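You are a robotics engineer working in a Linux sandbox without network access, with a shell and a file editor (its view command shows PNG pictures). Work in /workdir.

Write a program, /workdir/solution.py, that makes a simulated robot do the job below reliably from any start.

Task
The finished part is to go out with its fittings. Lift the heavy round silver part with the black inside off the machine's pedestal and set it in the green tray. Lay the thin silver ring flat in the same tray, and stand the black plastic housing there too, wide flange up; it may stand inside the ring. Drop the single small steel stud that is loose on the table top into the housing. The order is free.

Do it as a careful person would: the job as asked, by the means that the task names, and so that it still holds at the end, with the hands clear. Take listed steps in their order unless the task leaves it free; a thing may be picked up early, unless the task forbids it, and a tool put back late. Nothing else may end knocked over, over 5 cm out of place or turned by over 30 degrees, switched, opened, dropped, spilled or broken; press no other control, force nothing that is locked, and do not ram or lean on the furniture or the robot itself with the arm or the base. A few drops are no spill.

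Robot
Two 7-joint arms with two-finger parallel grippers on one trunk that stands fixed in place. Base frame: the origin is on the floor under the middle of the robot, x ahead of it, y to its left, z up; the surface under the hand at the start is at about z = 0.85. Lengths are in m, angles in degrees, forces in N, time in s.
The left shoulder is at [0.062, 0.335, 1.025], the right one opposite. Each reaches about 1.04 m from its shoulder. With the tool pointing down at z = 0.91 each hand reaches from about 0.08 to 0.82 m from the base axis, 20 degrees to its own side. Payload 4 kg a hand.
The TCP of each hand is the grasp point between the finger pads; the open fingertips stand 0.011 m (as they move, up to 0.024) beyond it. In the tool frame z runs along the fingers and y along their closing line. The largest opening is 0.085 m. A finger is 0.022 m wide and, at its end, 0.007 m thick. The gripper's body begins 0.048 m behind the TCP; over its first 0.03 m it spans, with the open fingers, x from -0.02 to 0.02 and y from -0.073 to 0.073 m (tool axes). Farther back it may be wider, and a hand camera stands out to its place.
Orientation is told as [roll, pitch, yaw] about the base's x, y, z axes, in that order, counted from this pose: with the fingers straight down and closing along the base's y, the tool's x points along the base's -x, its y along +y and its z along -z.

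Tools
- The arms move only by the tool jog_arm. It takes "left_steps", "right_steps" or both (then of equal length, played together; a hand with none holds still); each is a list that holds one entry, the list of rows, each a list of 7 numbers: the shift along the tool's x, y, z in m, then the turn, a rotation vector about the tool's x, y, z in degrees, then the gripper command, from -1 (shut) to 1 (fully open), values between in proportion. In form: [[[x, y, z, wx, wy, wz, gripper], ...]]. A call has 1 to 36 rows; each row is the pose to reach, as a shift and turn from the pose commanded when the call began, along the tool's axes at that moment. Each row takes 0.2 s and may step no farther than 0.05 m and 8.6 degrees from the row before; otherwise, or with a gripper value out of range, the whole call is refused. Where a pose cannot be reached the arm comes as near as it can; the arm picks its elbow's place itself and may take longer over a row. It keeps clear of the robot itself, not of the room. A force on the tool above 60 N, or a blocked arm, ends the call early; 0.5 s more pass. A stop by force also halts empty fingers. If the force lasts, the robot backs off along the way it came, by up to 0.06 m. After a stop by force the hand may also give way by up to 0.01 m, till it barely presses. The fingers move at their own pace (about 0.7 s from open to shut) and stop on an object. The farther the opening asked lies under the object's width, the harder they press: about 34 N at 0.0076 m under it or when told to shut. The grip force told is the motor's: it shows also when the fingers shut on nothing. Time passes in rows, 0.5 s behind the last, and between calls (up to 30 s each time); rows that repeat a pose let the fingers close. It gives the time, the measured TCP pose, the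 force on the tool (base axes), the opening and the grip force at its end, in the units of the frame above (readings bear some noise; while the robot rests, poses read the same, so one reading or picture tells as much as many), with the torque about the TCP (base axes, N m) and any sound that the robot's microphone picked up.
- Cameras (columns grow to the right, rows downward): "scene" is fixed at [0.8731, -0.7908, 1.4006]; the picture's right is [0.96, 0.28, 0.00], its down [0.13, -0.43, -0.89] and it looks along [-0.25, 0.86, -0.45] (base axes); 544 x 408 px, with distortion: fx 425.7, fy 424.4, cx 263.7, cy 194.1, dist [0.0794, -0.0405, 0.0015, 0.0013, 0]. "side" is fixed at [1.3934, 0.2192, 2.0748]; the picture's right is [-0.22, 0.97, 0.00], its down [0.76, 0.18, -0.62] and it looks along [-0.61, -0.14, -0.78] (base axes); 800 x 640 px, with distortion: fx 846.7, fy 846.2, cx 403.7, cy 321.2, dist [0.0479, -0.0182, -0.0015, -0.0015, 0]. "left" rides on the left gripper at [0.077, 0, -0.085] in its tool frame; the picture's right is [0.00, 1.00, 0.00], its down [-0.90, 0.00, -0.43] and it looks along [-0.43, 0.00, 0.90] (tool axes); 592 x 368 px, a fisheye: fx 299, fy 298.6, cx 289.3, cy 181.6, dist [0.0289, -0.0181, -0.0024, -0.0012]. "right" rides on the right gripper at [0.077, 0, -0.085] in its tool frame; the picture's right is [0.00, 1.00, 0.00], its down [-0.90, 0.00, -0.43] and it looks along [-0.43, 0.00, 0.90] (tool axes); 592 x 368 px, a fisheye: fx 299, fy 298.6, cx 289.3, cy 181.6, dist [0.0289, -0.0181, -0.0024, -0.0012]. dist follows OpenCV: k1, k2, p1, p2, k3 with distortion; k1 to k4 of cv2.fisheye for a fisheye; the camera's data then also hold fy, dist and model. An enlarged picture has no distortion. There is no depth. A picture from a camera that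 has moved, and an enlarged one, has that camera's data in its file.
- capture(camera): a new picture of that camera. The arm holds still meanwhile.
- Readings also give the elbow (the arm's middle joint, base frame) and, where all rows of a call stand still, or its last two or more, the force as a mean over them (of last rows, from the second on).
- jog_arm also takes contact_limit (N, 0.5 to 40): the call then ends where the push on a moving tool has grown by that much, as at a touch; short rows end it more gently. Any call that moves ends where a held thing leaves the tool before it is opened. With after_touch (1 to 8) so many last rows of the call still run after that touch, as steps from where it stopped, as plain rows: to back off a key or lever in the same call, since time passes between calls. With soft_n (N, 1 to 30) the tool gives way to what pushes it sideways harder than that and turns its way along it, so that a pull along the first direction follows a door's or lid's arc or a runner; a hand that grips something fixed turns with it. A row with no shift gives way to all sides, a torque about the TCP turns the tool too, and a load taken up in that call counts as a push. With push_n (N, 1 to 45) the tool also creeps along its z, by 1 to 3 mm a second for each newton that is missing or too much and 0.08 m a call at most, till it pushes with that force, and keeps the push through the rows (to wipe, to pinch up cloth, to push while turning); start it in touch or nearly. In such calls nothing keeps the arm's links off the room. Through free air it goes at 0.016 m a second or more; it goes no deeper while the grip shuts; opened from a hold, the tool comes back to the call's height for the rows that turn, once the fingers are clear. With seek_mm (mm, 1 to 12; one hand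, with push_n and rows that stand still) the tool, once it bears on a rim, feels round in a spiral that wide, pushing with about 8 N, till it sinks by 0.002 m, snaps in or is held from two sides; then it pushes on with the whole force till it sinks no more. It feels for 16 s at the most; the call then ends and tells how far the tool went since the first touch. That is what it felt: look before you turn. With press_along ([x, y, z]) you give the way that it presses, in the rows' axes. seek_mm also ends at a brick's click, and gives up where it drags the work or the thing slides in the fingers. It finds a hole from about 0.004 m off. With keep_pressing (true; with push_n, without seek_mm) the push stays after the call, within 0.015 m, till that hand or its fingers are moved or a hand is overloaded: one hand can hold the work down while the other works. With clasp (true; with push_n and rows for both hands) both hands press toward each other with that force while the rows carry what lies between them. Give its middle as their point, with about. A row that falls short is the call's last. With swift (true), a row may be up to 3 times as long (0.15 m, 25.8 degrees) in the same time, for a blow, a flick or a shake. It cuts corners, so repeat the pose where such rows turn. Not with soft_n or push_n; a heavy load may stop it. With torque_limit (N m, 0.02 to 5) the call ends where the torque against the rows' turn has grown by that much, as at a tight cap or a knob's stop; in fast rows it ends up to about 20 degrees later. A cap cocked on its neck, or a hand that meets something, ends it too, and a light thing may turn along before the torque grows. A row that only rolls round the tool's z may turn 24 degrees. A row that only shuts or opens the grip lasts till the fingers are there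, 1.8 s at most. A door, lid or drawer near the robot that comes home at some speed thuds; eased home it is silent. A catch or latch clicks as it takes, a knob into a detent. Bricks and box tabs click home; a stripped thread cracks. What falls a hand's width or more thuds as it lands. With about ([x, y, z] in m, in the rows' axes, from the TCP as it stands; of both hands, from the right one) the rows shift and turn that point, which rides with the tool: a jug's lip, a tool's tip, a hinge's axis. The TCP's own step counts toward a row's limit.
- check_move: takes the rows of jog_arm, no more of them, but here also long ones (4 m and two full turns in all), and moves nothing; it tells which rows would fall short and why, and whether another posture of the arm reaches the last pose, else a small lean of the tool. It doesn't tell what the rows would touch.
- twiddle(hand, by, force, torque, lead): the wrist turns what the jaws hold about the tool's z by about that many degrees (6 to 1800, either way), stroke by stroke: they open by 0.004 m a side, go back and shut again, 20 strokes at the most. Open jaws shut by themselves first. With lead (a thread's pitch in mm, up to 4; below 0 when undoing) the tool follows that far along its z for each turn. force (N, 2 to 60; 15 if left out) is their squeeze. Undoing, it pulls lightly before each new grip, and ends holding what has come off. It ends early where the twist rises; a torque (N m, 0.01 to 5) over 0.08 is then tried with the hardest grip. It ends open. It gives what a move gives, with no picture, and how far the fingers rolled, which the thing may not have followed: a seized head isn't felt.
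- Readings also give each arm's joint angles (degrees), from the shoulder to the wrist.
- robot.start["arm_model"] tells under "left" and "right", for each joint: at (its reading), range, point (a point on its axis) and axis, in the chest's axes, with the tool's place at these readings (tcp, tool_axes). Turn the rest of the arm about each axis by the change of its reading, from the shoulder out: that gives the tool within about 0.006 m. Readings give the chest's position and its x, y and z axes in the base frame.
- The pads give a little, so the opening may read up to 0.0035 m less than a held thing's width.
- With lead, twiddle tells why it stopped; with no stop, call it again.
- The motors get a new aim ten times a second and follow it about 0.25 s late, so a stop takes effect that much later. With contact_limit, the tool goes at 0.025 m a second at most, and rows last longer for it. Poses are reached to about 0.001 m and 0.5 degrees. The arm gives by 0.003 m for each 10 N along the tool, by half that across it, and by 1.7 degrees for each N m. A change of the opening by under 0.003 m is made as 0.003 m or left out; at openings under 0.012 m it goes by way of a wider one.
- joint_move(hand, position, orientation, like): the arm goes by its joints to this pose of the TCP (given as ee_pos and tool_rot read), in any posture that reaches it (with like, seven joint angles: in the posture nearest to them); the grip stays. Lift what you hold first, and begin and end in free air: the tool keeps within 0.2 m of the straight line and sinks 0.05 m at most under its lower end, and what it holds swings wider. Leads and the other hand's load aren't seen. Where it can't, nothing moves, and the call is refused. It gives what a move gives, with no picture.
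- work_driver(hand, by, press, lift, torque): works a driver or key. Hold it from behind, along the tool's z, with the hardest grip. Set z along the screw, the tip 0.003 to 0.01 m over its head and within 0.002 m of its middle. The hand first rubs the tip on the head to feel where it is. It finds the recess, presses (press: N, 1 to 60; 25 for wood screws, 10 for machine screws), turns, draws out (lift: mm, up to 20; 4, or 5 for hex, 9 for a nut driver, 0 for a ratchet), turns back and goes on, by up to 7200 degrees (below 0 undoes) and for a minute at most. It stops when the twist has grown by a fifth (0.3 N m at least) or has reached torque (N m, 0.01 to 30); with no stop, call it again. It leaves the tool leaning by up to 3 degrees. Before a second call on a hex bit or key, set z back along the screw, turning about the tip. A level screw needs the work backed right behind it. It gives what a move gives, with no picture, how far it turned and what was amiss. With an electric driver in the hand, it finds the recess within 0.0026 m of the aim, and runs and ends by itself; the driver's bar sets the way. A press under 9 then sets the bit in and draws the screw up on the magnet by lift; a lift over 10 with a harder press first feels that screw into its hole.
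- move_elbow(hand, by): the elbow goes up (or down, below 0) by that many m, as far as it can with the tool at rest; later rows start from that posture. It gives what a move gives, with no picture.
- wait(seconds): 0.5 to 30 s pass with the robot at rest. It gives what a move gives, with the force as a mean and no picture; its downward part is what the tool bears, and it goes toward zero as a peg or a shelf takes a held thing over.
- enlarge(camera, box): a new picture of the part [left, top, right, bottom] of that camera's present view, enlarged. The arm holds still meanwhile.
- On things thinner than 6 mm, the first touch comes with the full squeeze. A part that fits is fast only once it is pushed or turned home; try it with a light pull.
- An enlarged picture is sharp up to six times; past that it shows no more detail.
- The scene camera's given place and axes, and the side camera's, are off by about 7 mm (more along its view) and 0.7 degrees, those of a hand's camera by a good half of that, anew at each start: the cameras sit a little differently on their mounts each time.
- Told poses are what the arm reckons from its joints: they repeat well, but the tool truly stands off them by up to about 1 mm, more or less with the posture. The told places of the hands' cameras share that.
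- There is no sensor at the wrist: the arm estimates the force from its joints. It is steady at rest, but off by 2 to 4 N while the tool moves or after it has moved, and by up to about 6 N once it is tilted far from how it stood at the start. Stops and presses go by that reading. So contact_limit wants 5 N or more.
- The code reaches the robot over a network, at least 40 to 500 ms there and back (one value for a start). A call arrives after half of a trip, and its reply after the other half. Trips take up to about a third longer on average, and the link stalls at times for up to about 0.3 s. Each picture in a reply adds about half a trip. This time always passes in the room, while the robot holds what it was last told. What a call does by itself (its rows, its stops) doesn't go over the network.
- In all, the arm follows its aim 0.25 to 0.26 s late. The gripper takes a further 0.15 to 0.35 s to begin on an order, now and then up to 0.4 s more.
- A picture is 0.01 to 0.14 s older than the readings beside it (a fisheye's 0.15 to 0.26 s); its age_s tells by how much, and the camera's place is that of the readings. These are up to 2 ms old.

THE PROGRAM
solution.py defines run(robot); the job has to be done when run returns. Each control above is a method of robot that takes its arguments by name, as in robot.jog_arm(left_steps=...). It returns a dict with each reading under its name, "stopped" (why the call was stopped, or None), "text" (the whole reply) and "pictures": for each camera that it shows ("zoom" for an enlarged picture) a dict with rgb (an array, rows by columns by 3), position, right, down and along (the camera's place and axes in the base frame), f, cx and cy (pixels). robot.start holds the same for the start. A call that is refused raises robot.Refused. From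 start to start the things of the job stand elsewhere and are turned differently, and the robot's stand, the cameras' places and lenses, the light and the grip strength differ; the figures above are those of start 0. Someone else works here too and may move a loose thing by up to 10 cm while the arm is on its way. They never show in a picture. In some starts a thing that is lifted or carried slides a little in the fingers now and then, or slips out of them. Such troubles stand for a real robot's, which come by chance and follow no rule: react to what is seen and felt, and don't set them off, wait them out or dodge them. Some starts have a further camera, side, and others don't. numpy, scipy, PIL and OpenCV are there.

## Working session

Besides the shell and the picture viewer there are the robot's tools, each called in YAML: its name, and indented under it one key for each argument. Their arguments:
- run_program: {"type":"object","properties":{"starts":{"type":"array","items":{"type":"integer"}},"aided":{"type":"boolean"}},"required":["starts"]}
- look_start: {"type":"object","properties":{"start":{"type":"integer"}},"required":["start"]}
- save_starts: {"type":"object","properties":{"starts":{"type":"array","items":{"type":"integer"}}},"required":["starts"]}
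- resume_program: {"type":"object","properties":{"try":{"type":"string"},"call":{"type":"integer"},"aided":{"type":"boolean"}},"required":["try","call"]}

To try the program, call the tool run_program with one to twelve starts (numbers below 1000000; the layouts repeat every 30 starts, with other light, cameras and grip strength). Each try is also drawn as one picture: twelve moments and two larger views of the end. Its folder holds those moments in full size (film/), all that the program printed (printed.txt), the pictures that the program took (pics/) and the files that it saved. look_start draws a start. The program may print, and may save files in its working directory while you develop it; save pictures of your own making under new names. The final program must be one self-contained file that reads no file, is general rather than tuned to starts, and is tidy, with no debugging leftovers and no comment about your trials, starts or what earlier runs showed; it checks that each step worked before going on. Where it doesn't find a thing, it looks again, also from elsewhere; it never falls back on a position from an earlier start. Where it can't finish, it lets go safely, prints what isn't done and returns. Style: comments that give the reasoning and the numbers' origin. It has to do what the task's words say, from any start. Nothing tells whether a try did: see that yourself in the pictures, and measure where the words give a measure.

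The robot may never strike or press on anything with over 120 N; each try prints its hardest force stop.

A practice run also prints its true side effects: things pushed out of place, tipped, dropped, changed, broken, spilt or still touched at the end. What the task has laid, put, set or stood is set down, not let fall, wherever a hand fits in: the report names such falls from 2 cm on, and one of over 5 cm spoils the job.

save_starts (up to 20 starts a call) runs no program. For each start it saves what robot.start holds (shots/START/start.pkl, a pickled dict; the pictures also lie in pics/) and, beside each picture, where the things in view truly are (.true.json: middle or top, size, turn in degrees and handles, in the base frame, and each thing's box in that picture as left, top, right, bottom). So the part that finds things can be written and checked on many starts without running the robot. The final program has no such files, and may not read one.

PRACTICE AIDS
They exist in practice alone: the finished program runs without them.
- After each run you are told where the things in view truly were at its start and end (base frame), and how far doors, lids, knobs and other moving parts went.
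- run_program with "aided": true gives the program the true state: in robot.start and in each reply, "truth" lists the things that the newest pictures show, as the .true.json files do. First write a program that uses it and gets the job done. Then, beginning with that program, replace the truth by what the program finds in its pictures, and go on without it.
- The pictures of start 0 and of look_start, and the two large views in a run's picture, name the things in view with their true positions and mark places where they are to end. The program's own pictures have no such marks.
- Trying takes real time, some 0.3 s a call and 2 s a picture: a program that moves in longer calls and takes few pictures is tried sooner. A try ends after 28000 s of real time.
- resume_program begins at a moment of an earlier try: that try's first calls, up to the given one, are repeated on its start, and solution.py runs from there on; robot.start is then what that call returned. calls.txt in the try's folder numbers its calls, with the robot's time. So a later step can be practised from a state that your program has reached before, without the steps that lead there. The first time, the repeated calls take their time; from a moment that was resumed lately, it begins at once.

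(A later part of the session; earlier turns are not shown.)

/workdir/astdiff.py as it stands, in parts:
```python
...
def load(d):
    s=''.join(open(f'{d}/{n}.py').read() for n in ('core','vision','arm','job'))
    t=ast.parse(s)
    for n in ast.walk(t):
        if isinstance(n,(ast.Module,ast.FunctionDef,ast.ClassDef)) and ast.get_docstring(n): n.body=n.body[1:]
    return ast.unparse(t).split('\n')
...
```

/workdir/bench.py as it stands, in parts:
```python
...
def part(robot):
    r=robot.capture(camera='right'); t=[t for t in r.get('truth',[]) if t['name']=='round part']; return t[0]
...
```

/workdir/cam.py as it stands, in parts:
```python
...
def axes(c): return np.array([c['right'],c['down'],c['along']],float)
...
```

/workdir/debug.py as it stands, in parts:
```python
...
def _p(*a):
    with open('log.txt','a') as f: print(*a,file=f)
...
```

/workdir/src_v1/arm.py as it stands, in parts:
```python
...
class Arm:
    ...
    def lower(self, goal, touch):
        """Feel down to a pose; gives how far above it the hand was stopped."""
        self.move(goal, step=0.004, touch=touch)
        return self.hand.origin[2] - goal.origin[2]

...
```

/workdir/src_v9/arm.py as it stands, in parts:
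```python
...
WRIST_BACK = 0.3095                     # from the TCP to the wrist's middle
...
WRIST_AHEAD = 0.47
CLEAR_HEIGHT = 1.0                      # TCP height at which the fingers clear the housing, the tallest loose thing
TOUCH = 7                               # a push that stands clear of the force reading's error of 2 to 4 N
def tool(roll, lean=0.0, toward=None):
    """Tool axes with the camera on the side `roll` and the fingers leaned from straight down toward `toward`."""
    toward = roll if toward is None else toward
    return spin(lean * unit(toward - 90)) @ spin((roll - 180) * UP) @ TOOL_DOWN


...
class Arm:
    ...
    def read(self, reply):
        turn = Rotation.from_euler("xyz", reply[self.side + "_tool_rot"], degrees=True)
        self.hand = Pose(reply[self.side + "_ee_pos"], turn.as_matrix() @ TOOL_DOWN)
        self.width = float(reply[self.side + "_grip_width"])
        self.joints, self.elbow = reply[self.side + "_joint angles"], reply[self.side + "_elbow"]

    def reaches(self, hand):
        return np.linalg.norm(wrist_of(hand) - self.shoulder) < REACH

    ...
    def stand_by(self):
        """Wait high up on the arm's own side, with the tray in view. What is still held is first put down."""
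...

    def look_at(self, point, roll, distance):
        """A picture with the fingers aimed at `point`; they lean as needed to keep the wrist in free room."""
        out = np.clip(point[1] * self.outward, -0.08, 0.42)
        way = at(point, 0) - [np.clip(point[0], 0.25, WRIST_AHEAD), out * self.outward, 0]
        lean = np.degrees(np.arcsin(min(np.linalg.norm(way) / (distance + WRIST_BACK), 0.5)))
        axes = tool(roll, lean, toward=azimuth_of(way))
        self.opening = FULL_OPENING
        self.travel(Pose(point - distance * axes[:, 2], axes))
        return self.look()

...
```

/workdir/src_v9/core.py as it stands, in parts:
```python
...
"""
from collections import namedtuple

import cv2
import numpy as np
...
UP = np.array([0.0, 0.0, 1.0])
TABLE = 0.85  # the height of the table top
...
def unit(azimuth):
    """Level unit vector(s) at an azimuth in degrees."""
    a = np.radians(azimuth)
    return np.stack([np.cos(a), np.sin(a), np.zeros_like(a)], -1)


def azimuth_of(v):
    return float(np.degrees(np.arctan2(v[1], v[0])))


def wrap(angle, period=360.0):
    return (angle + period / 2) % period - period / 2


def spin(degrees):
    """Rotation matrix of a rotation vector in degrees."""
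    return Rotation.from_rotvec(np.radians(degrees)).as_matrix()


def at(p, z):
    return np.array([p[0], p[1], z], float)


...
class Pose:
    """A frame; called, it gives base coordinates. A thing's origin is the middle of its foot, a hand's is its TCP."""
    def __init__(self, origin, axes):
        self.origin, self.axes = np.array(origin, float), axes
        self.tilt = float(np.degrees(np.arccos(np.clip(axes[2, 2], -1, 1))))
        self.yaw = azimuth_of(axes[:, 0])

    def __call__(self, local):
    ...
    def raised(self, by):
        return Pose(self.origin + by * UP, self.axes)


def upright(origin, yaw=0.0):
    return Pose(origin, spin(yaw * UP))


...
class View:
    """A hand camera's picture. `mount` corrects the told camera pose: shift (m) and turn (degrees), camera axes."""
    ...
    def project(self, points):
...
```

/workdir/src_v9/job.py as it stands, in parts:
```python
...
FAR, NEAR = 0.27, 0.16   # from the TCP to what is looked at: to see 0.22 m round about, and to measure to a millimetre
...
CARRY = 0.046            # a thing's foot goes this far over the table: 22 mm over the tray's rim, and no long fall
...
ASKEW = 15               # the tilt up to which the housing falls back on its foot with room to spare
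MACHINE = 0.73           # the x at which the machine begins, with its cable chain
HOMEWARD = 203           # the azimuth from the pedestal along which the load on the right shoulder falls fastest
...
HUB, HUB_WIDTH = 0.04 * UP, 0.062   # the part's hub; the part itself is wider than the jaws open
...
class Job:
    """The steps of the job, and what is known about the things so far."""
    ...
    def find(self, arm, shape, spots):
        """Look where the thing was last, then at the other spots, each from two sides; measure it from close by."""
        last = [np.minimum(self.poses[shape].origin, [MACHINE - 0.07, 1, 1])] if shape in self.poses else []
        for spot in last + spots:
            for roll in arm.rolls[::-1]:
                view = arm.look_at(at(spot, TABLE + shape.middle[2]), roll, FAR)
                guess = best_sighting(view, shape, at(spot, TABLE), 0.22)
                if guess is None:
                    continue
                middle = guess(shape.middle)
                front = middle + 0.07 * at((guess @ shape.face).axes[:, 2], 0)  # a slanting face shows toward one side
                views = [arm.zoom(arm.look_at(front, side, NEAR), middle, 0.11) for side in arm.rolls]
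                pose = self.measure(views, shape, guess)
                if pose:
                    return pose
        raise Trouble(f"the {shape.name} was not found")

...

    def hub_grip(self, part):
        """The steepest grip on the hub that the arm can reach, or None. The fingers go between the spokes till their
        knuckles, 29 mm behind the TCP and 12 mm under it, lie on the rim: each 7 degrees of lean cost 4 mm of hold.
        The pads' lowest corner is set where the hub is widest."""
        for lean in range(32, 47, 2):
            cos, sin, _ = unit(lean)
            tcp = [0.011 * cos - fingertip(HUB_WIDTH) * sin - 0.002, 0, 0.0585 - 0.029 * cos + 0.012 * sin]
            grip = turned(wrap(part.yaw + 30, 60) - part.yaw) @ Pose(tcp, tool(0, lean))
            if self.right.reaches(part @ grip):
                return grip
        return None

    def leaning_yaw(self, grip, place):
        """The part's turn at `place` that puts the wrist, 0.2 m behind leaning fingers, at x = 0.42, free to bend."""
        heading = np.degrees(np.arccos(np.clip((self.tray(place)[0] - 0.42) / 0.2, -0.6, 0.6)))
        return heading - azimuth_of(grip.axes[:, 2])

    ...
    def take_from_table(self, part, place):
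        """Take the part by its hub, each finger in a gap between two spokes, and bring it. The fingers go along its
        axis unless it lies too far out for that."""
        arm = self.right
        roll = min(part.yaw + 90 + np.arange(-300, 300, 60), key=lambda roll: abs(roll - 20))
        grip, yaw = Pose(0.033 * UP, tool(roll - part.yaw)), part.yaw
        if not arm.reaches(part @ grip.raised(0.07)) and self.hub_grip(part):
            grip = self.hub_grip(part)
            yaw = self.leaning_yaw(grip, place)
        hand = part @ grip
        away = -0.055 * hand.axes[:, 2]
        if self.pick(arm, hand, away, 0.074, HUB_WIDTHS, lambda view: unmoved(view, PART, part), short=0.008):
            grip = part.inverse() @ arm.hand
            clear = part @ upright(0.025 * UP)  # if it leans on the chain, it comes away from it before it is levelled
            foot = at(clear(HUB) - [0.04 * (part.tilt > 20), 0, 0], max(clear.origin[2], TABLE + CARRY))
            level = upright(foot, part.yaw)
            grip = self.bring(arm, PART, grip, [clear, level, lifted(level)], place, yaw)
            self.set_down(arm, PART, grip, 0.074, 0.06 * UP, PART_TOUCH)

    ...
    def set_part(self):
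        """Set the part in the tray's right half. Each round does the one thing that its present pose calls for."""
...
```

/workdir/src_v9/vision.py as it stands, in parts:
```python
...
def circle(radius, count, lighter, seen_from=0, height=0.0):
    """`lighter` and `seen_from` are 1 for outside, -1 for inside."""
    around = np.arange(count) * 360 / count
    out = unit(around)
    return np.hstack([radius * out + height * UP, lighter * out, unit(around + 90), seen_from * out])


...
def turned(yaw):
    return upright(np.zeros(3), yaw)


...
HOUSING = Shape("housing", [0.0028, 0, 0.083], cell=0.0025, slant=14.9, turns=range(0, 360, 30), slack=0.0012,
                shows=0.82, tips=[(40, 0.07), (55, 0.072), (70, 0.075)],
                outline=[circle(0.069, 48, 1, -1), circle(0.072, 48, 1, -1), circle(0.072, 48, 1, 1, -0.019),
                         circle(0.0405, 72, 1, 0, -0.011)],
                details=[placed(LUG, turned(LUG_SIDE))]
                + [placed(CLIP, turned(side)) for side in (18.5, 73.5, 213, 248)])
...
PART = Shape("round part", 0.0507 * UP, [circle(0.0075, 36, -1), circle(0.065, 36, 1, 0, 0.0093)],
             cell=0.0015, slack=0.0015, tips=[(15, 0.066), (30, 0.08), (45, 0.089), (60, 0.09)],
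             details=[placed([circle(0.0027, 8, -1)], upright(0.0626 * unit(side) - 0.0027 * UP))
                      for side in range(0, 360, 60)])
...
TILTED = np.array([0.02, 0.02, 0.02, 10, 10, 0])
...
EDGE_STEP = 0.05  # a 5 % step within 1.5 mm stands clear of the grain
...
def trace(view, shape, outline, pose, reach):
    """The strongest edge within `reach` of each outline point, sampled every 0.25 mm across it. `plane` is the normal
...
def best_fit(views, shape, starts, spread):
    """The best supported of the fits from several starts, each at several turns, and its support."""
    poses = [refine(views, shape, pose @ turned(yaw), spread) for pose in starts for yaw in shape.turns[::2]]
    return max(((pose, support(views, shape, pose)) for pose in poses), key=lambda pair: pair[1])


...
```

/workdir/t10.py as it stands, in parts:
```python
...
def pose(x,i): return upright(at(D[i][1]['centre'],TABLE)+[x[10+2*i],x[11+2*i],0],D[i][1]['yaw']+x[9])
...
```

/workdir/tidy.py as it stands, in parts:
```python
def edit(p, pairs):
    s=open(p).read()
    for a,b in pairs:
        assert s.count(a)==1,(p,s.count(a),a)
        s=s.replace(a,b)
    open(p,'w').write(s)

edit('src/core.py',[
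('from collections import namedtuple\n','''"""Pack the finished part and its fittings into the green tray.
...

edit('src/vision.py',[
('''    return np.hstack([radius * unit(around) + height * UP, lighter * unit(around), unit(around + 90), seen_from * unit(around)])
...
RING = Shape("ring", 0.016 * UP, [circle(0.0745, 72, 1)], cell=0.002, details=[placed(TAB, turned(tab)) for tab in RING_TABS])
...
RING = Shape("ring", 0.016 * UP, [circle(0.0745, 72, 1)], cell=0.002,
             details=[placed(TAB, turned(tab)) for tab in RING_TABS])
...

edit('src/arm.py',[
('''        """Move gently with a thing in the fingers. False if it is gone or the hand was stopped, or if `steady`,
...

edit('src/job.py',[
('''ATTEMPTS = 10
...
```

View /workdir/m.png

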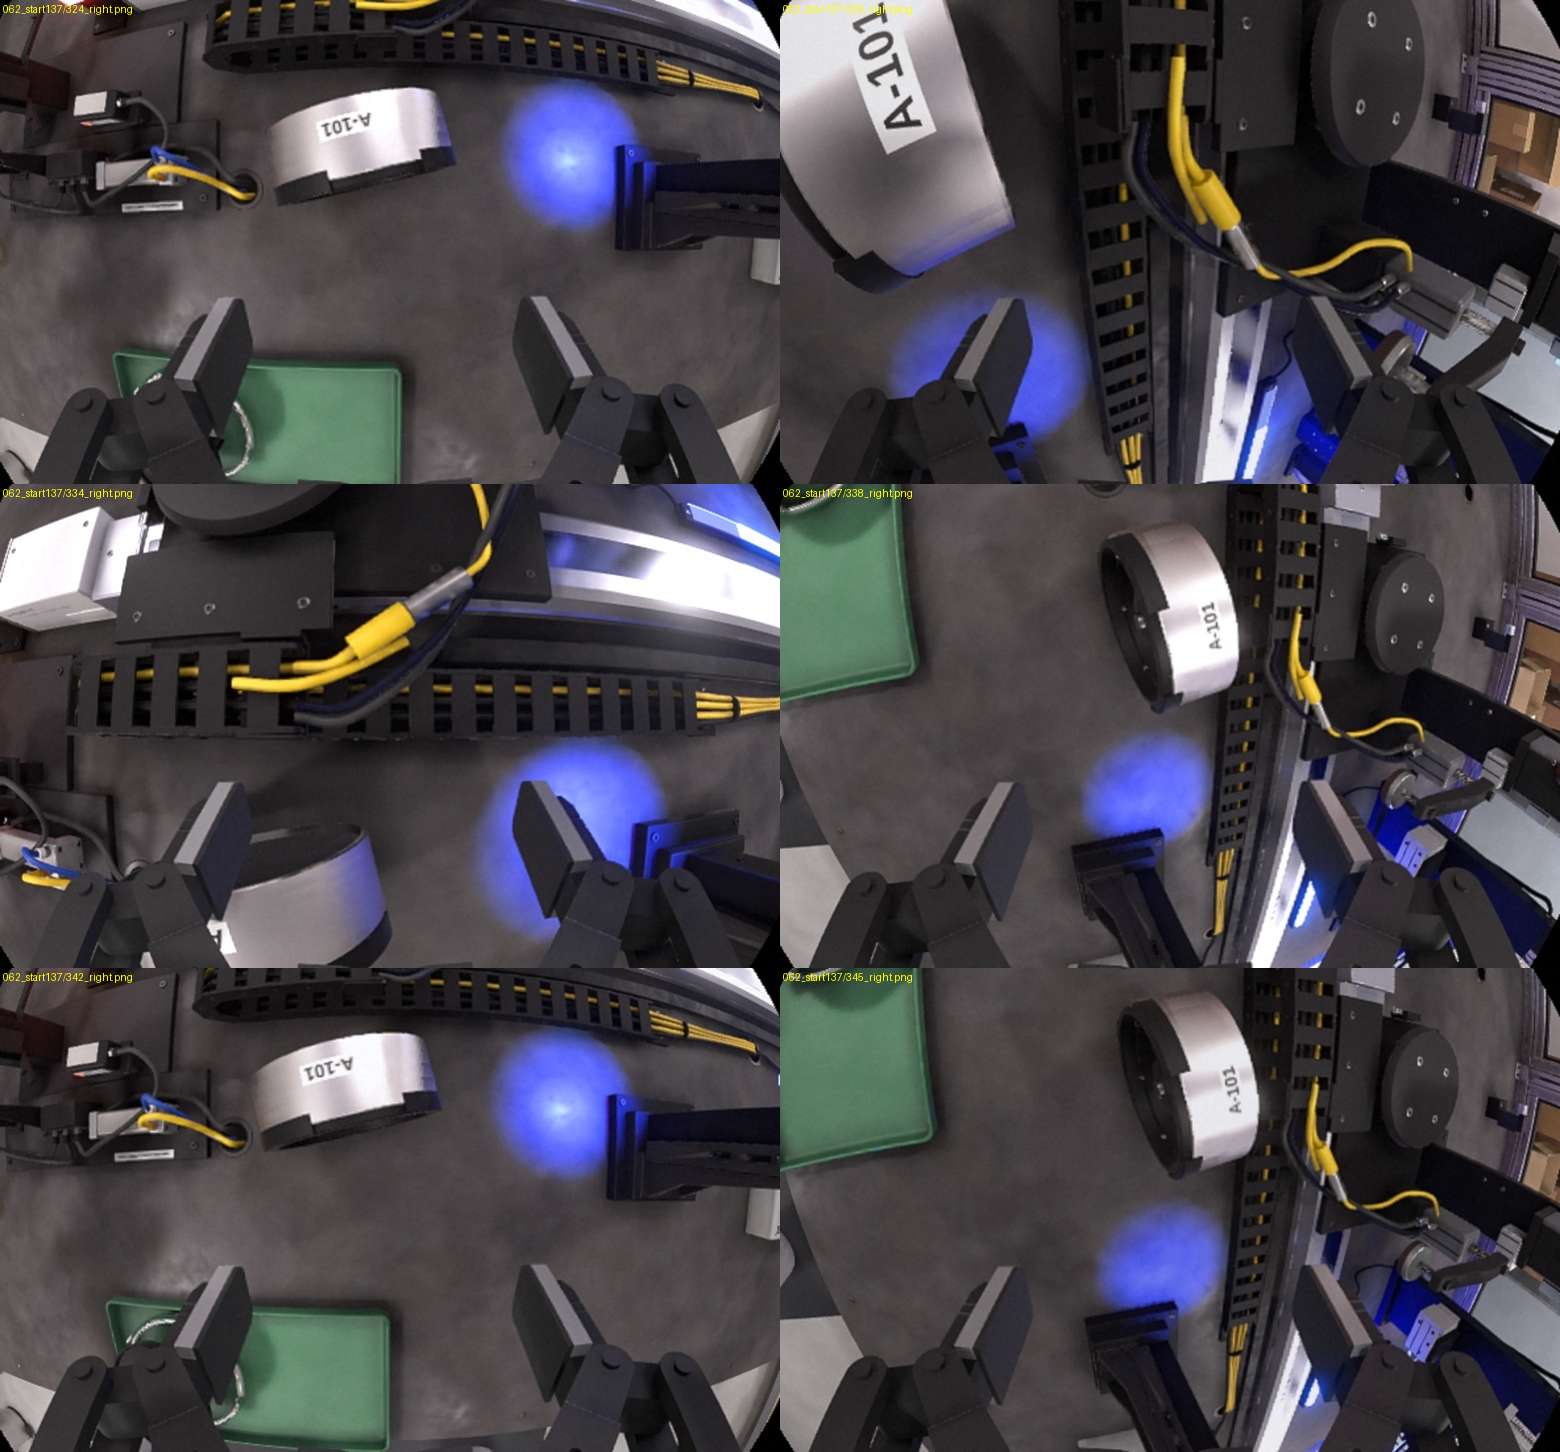

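```bash
cd /workdir && grep -n "\.yaw" src/*.py | grep -v "^src/job" ; grep calibrated runs/063_start137/log.txt; grep -E "measured (housing|ring)" runs/063_start137/log.txt; python3 - <<'E'
import pickle
s=pickle.load(open('shots/17/start.pkl','rb'))
print([j['range'] for j in s['arm_model']['right']['joints']] if 'joints' in s['arm_model']['right'] else s['arm_model']['right'])
E
python3 - <<'E'
exec(open('tidy.py').read().split("edit('src/core.py'")[0])
edit('src/core.py',[
("""        self.yaw = azimuth_of(axes[:, 0])
""","""        self.yaw = azimuth_of(axes[:, 0] + np.cross(axes[:, 1], UP))  # its turn once it is levelled the shortest way
""")])
edit('src/vision.py',[
("""tips=[(15, 0.066), (30, 0.08), (45, 0.089), (60, 0.09)],
""","""
             tips=[(15, 0.066), (30, 0.08), (45, 0.089), (60, 0.09), (75, 0.085), (90, 0.074)],
"""),("slack=0.0015, \n","slack=0.0015,\n")])
edit('src/job.py',[
('''        """Look where the thing was last, then at the other spots, each from two sides; measure it from close by."""
        last = [np.minimum(self.poses[shape].origin, [MACHINE - 0.07, 1, 1])] if shape in self.poses else []
        for spot in last + spots:
            for roll in arm.rolls[::-1]:
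''','''        """Look where the thing was last, then at the other spots, each from two sides; measure it from close by.
        A second round has the camera on the robot's side, from where a thing that stands on its edge shows."""
        last = [np.minimum(self.poses[shape].origin, [MACHINE - 0.07, 1, 1])] if shape in self.poses else []
        for rolls, spot in product((arm.rolls, (180 + 50 * arm.outward, 180)), last + spots):
            for roll in rolls[::-1]:
'''),
("middle, 0.11) for side in arm.rolls]","middle, 0.11) for side in rolls]"),
('''    def hub_grip(self, part):
        """The steepest grip on the hub that the arm can reach, or None. The fingers go between the spokes till their
        knuckles, 29 mm behind the TCP and 12 mm under it, lie on the rim: each 7 degrees of lean cost 4 mm of hold.
        The pads' lowest corner is set where the hub is widest."""
''','''    def hub_grip(self, part, toward=0):
        """The steepest grip on the hub that the arm can reach, leaning about `toward`, or None. The fingers go between
        the spokes till their knuckles, 29 mm behind the TCP and 12 mm under it, lie on the rim: each 7 degrees of lean
        cost 4 mm of hold. The pads' lowest corner is set where the hub is widest."""
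'''),
("grip = turned(wrap(part.yaw + 30, 60) - part.yaw) @ Pose(tcp, tool(0, lean))",
 "grip = turned(toward + wrap(part.yaw + 30 - toward, 60) - part.yaw) @ Pose(tcp, tool(0, lean))"),
('''axis unless it lies too far out for that."""''','''axis unless it lies too far out for that, or stands on its edge: then they lean down toward the table."""'''),
('''        if not arm.reaches(part @ grip.raised(0.07)) and self.hub_grip(part):
            grip = self.hub_grip(part)
            yaw = self.leaning_yaw(grip, place)
''','''        on_edge = part.tilt > ON_EDGE
        leaning = self.hub_grip(part, min(azimuth_of(part.axes[:, 2]) % 360, 170) * on_edge)
        if leaning and (on_edge or not arm.reaches(part @ grip.raised(0.07))):
            grip, yaw = leaning, self.leaning_yaw(leaning, place)
'''),
('''            clear = part @ upright(0.025 * UP)  # if it leans on the chain, it comes away from it before it is levelled
            foot = at(clear(HUB) - [0.04 * (part.tilt > 20), 0, 0], max(clear.origin[2], TABLE + CARRY))
            level = upright(foot, part.yaw)
''','''            # If it leans on the chain, it comes away from it before it is levelled; its edge then swings 9 mm lower.
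            clear = part.raised(0.015 * on_edge) @ upright(0.025 * UP)
            foot = at(clear(HUB) - [0.04 * (part.tilt > 20), 0, 0], max(clear.origin[2], TABLE + CARRY))
            level = upright(foot, yaw if on_edge else part.yaw)
'''),
('''MACHINE = 0.73 ''','''ON_EDGE = 70             # the tilt of the part from which a hand along its axis would come too near the table
MACHINE = 0.73 '''),
])
edit('src/core.py',[("from collections import namedtuple\n","from collections import namedtuple\nfrom itertools import product\n")])
E
awk 'length>120' src/*.py; grep -n -A4 "^PART = " src/vision.py
```

```text
src/core.py:63:        self.yaw = azimuth_of(axes[:, 0])
  21.9 calibrated green tray: [ 0.3315 -0.0001  0.85  ] t0.0 y89.9 [-0.0012  0.0006  0.0002  0.2281  0.2621 -0.5426] 0.9211 | true None
  55.2 calibrated green tray: [ 0.3305 -0.0001  0.85  ] t0.0 y90.1 [-0.0007  0.0016 -0.0002  0.4824 -0.2957 -0.2409] 1.0 | true None
  75.2 measured ring: [ 0.5768 -0.2758  0.8498] t1.7 y-94.0 0.7292 | true None
 100.4 measured ring: [ 0.64   -0.2305  0.8514] t2.3 y-91.6 0.6875 | true None
 203.6 measured ring: [0.3288 0.0831 0.8539] t1.9 y19.3 0.8958 | true None
 241.1 measured housing: [0.3627 0.3623 0.8513] t0.3 y126.0 0.972 | true None
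 312.9 measured housing: [0.3315 0.0868 0.8557] t0.3 y64.6 0.9358 | true None
 552.0 measured housing: [0.3312 0.087  0.8554] t0.5 y64.6 0.9175 | true None
{'at': [33.39, 6.77, -1.59, 75.23, 0.19, 98.01, 145.02], 'range': [[-175.0, 175.0], [-126.0, 126.0], [-175.0, 175.0], [2.0, 145.0], [-175.0, 175.0], [-117.0, 117.0], [-175.0, 175.0]], 'point': [[0.06, -0.33, -0.1284], [0.063, -0.3345, 0.0], [0.0872, -0.3262, 0.2089], [0.1042, -0.3073, 0.4178], [0.2697, -0.1838, 0.4469], [0.3556, -0.1236, 0.4616], [0.3555, -0.1235, 0.2942]], 'axis': [[0.0, 0.0, 1.0], [-0.5504, 0.8349, 0.0], [-0.0984, -0.0649, -0.993], [-0.5732, 0.8194, 0.0033], [-0.8117, -0.5673, -0.1392], [-0.5729, 0.8197, 0.0], [0.0002, 0.0002, 1.0]], 'slides': [False, False, False, False, False, False, False], 'tcp': [0.3555, -0.1235, 0.1521], 'tool_axes': [[-1.0, 0.0005, 0.0002], [0.0005, 1.0, -0.0002], [-0.0002, -0.0002, -1.0]]}
88:PART = Shape("round part", 0.0507 * UP, [circle(0.0075, 36, -1), circle(0.065, 36, 1, 0, 0.0093)],
89-             cell=0.0015, slack=0.0015,
90-             tips=[(15, 0.066), (30, 0.08), (45, 0.089), (60, 0.09), (75, 0.085), (90, 0.074)],
91-             details=[placed([circle(0.0027, 8, -1)], upright(0.0626 * unit(side) - 0.0027 * UP))
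92-                      for side in range(0, 360, 60)])
```

```bash
cd /workdir && python3 - <<'E'
exec(open('tidy.py').read().split("edit('src/core.py'")[0])
edit('src/core.py',[
("""        self.yaw = azimuth_of(axes[:, 0] + np.cross(axes[:, 1], UP))  # its turn once it is levelled the shortest way
""","""        # Its turn once it is levelled the shortest way.
        self.yaw = azimuth_of([axes[0, 0] + axes[1, 1], axes[1, 0] - axes[0, 1]])
""")])
E
cat > x19.py <<'E'

def _run(robot):
    job=Job(robot); arm=job.right
    job.left.mount=np.array([-0.0012,0.0006,0.0002,0.2281,0.2621,-0.5426])
    arm.mount=np.array([-0.0007,0.0016,-0.0002,0.4824,-0.2957,-0.2409])
    job.tray=upright([0.3305,-0.0001,0.85],90.1)
    job.poses={RING:upright([0.3288,0.0831,0.854],19.3),HOUSING:upright([0.3315,0.0868,0.854],64.6),PART:upright([0.69,-0.159,1.015],-60)}
    job.pedestal=np.array([0.928,-0.137,0.962])
    try: job.set_part()
    except Trouble as t: print(t); _p('TROUBLE',t)
    arm.stand_by()
E
./mk.sh debug.py x19.py
```

```text
(no output)
```

resume_program:
  try: "062_start137"
  call: 278
  aided: true

```text
start 137: the program ran to its end; ended at 770 s after 85 calls; force stops 0; side effects: round part tipped; round part was dropped, not set down; round part was let fall 11 cm into its place; picture: runs/064_start137/film.png
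truly, at the start (base frame, m): round part middle [0.93, -0.135, 0.992], turned -90.0 degrees; outfeed tray top [0.331, 0.0, 0.854], turned -90.0 degrees; bezel ring middle [0.577, -0.275, 0.865], turned -94.0 degrees; plastic housing middle [0.361, 0.355, 0.9], turned 84.0 degrees; spare stud middle [0.447, -0.246, 0.86], turned 122.0 degrees; outfeed tray middle [0.331, 0.0, 0.862], turned -90.0 degrees
truly, at the end (base frame, m): round part middle [0.65, -0.14, 0.924], turned -77.0 degrees; outfeed tray top [0.331, 0.0, 0.854], turned -90.0 degrees; bezel ring middle [0.329, 0.083, 0.869], turned 19.0 degrees; plastic housing middle [0.324, 0.085, 0.904], turned 21.0 degrees; spare stud middle [0.324, 0.092, 0.864], turned 159.0 degrees
truly, parts that move: first chain link turns from -4 (shut) to 46 (open) degrees: 1.5 at the start, 1.5 to 2.7 on the way, 2.7 at the end; second chain link turns from -4 (shut) to 46 (open) degrees: -1.7 at the start, -4 to -1.7 on the way, -4 at the end; third chain link turns from -4 (shut) to 46 (open) degrees: 44.4 at the start, 44.4 to 45.5 on the way, 45.5 at the end; eighth chain link turns from -4 (shut) to 46 (open) degrees: 0 at the start, 0 to 0 on the way, 0 at the end; ninth chain link turns from -4 (shut) to 46 (open) degrees: 0 at the start, 0 to 0 on the way, 0 at the end; fourth chain link turns from -4 (shut) to 46 (open) degrees: 45.6 at the start, 45.6 to 45.6 on the way, 45.6 at the end; seventh chain link turns from -4 (shut) to 46 (open) degrees: -0 at the start, -0 to -0 on the way, -0 at the end; tenth chain link turns from -4 (shut) to 46 (open) degrees: 0 at the start, 0 to 0 on the way, -0 at the end
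the round part was not found
```

```bash
cd /workdir; cut -c1-190 runs/064_start137/log.txt; ls runs/064_start137/pics | grep png | tr '\n' ' '
```

```text
 438.3 #2 jm l [0.33 0.36 1.17] [ 81. -31.  64.  90.   9.  98. 163.] -> [ 82. -33.  63.  90.  10.  98. 161.]  [ 0.   0.  -0.3]
 446.2 #4 jm r [ 0.57 -0.16  1.16] [ 64.  49. 112.  70. -62. 102.  22.] -> [ 24.  18.   2.  67.   6.  77. -23.]  [-0.2 -0.2 -0.1]
 447.4 sighting round part: [ 0.7597 -0.2934  0.8345] t20.6 y55.7 0.4951 | true [0.650,-0.140,0.924] t90 y-77.0
 468.9 sighting round part: [ 0.7621 -0.2521  0.8296] t19.3 y154.2 0.5 | true [0.650,-0.140,0.924] t90 y-77.0
 487.1 sighting round part: [ 0.7484 -0.2617  0.853 ] t25.1 y53.8 0.5294 | true [0.650,-0.140,0.924] t90 y-77.0
 519.5 measured round part: [ 0.7286 -0.2304  0.8624] t18.8 y147.5 0.3109 | true [0.650,-0.140,0.924] t90 y-77.0
 527.5 sighting round part: [ 0.7592 -0.2806  0.8328] t19.8 y95.5 0.4583 | true [0.650,-0.140,0.924] t90 y-77.0
 551.8 sighting round part: [0.3605 0.0643 0.877 ] t15.8 y104.6 0.4167 | true [0.650,-0.140,0.924] t90 y-77.0
 576.8 sighting round part: [0.351  0.0902 0.9316] t26.7 y-164.7 0.5275 | true [0.650,-0.140,0.924] t90 y-77.0
 604.2 measured round part: [0.3502 0.0962 0.93  ] t27.9 y-16.0 0.2917 | true [0.650,-0.140,0.924] t90 y-77.0
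 614.9 sighting round part: [ 0.6649 -0.1354  0.9528] t89.4 y-82.1 0.5333 | true [0.650,-0.140,0.924] t90 y-77.0
 641.7 measured round part: [ 0.6768 -0.1316  0.9259] t84.2 y76.4 0.6 | true [0.650,-0.140,0.924] t90 y-77.0
 648.1 sighting round part: [ 0.7057 -0.0907  0.885 ] t36.8 y122.3 0.425 | true [0.650,-0.140,0.924] t90 y-77.0
 670.3 sighting round part: [ 0.6647 -0.1363  0.9523] t89.1 y-84.3 0.5333 | true [0.650,-0.140,0.924] t90 y-77.0
 689.8 measured round part: [ 0.6772 -0.1306  0.9251] t84.2 y75.5 0.5917 | true [0.650,-0.140,0.924] t90 y-77.0
 696.1 sighting round part: [ 0.7861 -0.1067  0.8823] t4.7 y159.6 0.4583 | true [0.650,-0.140,0.924] t90 y-77.0
 718.1 #70 jm r [ 0.33 -0.    1.17] [ 29.  19. -35.  64.  11. 100. 120.] -> [ 49.  16.  -3.  64.   1.  99. 129.]  [ 0.1  0.5 -0.1]
 719.3 sighting round part: [0.3473 0.0835 0.9442] t64.7 y14.0 0.4667 | true [0.650,-0.140,0.924] t90 y-77.0
 739.1 sighting round part: [0.2798 0.0861 0.9225] t41.1 y33.5 0.5417 | true [0.650,-0.140,0.924] t90 y-77.0
 762.6 measured round part: [0.2648 0.0843 0.9319] t49.8 y96.7 0.45 | true [0.650,-0.140,0.924] t90 y-77.0
TROUBLE the round part was not found
 770.0 #85 jm r [ 0.33 -0.36  1.17] [ 73. -24.  68.  90.   2.  97. 175.] -> [ 77. -28.  66.  90.   6.  97. 168.]  [0.1 0.  0.1]
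327_right.png 331_right.png 334_right.png 339_right.png 340_zoom.png 344_right.png 345_zoom.png 348_right.png 352_right.png 355_right.png 359_right.png 360_zoom.png 363_right.png 364_zoom.png 368_right.png 372_right.png 373_zoom.png 376_right.png 377_zoom.png 380_right.png 384_right.png 387_right.png 388_zoom.png 391_right.png 392_zoom.png 395_right.png 400_right.png 403_right.png 407_right.png 408_zoom.png 411_right.png 412_zoom.png 
```

```bash
cd /workdir && cp final_v9.py solution.py && cat > k4.py <<'E'
exec(open('src/core.py').read()); exec(open('src/vision.py').read())
import json,sys
from PIL import Image
np.set_printoptions(suppress=True,precision=4,linewidth=200)
M=np.array([-0.0007,0.0016,-0.0002,0.4824,-0.2957,-0.2409])
def V(f,M=M):
    d=json.load(open(f+'.json')); d['rgb']=np.array(Image.open(f+'.png').convert('RGB')); return View(d,M,0.085)
def draw(v,shape,pose):
    im=np.ascontiguousarray(v.picture['rgb']).copy(); e=trace(v,shape,shape.whole,pose,shape.slack+0.001)
    ok=(e.step>EDGE_STEP)&(np.abs(e.offset)<shape.slack)
    for p,o,s in zip(v.project(pose(shape.whole[:,:3])),ok,e.in_sight):
        cv2.circle(im,tuple(np.int32(p)),2,(0,255,0) if o else (255,0,0) if s else (0,0,255),-1)
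    return im,[f'{ok[a:b].sum()}/{e.in_sight[a:b].sum()}' for a,b in ((0,36),(36,72),(72,120))]
if __name__=='__main__':
    d='runs/064_start137/pics/'
    vs=[V(d+n) for n in ('373_zoom','377_zoom')]
    best=None
    for spread in (TILTED,np.array([.02,.02,.02,10,10,10])):
        g=Pose([0.679,-0.133,0.924],spin(90*unit(193+90)))
        p,s=best_fit(vs,PART,[g],spread); print(p.origin,p.tilt,azimuth_of(p.axes[:,2]),p.yaw,s)
    ims=[]
    for v in vs+[V(d+'368_right')]:
        im,t=draw(v,PART,p); print(t,im.shape); ims.append(cv2.resize(im,(int(im.shape[1]*600/im.shape[0]),600)))
    Image.fromarray(np.hstack(ims[:2])).save('m.png')
E
python3 k4.py
```

```text
[ 0.6801 -0.1338  0.9216] 83.63021811809206 -166.08014599699385 67.28310424185266 0.5833333333333334
[ 0.6761 -0.1305  0.9272] 84.776275567329 -162.61133052417534 75.45781103752581 0.575
['34/36', '20/36', '15/48'] (592, 592, 3)
['34/36', '22/36', '17/48'] (592, 592, 3)
['21/36', '12/36', '9/48'] (368, 592, 3)
```

View /workdir/m.png

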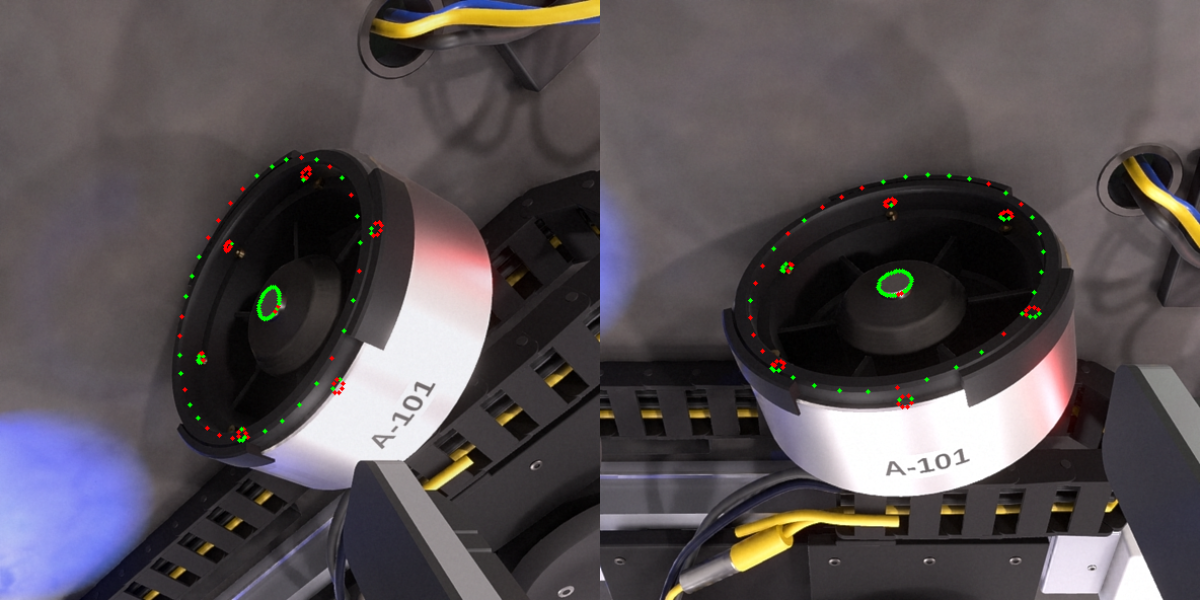

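```bash
cd /workdir && python3 - <<'E'
exec(open('tidy.py').read().split("edit('src/core.py'")[0])
edit('src/arm.py',[
('''    def look_at(self, point, roll, distance):
        """A picture with the fingers aimed at `point`; they lean as needed to keep the wrist in free room."""
''','''    def look_at(self, point, roll, distance, ahead=WRIST_AHEAD):
        """A picture with the fingers aimed at `point`; they lean to keep the wrist in free room, at most `ahead`."""
'''),
("np.clip(point[0], 0.25, WRIST_AHEAD)","np.clip(point[0], WRIST_NEAR, ahead)"),
("(distance + WRIST_BACK), 0.5)))","(distance + WRIST_BACK), 0.7)))"),
("CLEAR_HEIGHT = 1.0 ","WRIST_NEAR = 0.25                       # nearer than this, the arm has to fold up against the trunk\nCLEAR_HEIGHT = 1.0 "),
])
edit('src/job.py',[
('''        A second round has the camera on the robot's side, from where a thing that stands on its edge shows."""''',
 '''        A second round looks at a slant from the robot's side, where a thing that stands on its edge shows."""'''),
('''        for rolls, spot in product((arm.rolls, (180 + 50 * arm.outward, 180)), last + spots):
''','''        rounds = (arm.rolls, WRIST_AHEAD), ((180 + 50 * arm.outward, 180), WRIST_NEAR)
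        for (rolls, ahead), spot in product(rounds, last + spots):
'''),
("shape.middle[2]), roll, FAR)","shape.middle[2]), roll, FAR, ahead)"),
("arm.look_at(front, side, NEAR), middle","arm.look_at(front, side, NEAR, ahead), middle"),
])
E
awk 'length>120' src/*.py
cat > x19.py <<'E'

def _run(robot):
    job=Job(robot); arm=job.right
    job.left.mount=np.array([-0.0012,0.0006,0.0002,0.2281,0.2621,-0.5426])
    arm.mount=np.array([-0.0007,0.0016,-0.0002,0.4824,-0.2957,-0.2409])
    job.tray=upright([0.3305,-0.0001,0.85],90.1)
    job.poses={RING:upright([0.3288,0.0831,0.854],19.3),HOUSING:upright([0.3315,0.0868,0.854],64.6),PART:upright([0.69,-0.159,1.015],-60)}
    job.pedestal=np.array([0.928,-0.137,0.962])
    try: job.set_part()
    except Trouble as t: print(t); _p('TROUBLE',t)
    arm.stand_by()
E
./mk.sh debug.py x19.py
```

```text
(no output)
```

resume_program:
  try: "062_start137"
  call: 278
  aided: true

```text
start 137: the program ran to its end; ended at 1298 s after 294 calls; force stops 0; side effects: none; picture: runs/065_start137/film.png
truly, at the start (base frame, m): round part middle [0.93, -0.135, 0.992], turned -90.0 degrees; outfeed tray top [0.331, 0.0, 0.854], turned -90.0 degrees; bezel ring middle [0.577, -0.275, 0.865], turned -94.0 degrees; plastic housing middle [0.361, 0.355, 0.9], turned 84.0 degrees; spare stud middle [0.447, -0.246, 0.86], turned 122.0 degrees; outfeed tray middle [0.331, 0.0, 0.862], turned -90.0 degrees
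truly, at the end (base frame, m): round part middle [0.328, -0.088, 0.884], turned -53.0 degrees; outfeed tray top [0.331, 0.0, 0.854], turned -90.0 degrees; bezel ring middle [0.329, 0.083, 0.869], turned 19.0 degrees; plastic housing middle [0.324, 0.085, 0.904], turned 21.0 degrees
truly, parts that move: first chain link turns from -4 (shut) to 46 (open) degrees: 2.7 at the start, 2.7 to 2.7 on the way, 2.7 at the end; second chain link turns from -4 (shut) to 46 (open) degrees: -4 at the start, -4 to -4 on the way, -4 at the end; swing clamp turns from 0 (shut) to 90 (open) degrees: 0 at the start, 0 to 0 on the way, 0 at the end; third chain link turns from -4 (shut) to 46 (open) degrees: 45.5 at the start, 45.5 to 45.5 on the way, 45.5 at the end; tenth chain link turns from -4 (shut) to 46 (open) degrees: -0 at the start, -0 to -0 on the way, 0 at the end; eleventh chain link turns from -4 (shut) to 46 (open) degrees: -0 at the start, -0 to -0 on the way, -0 at the end; ninth chain link turns from -4 (shut) to 46 (open) degrees: 0 at the start, 0 to 0 on the way, 0 at the end; twelfth chain link turns from -4 (shut) to 46 (open) degrees: -0 at the start, -0 to -0 on the way, -0 at the end
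```

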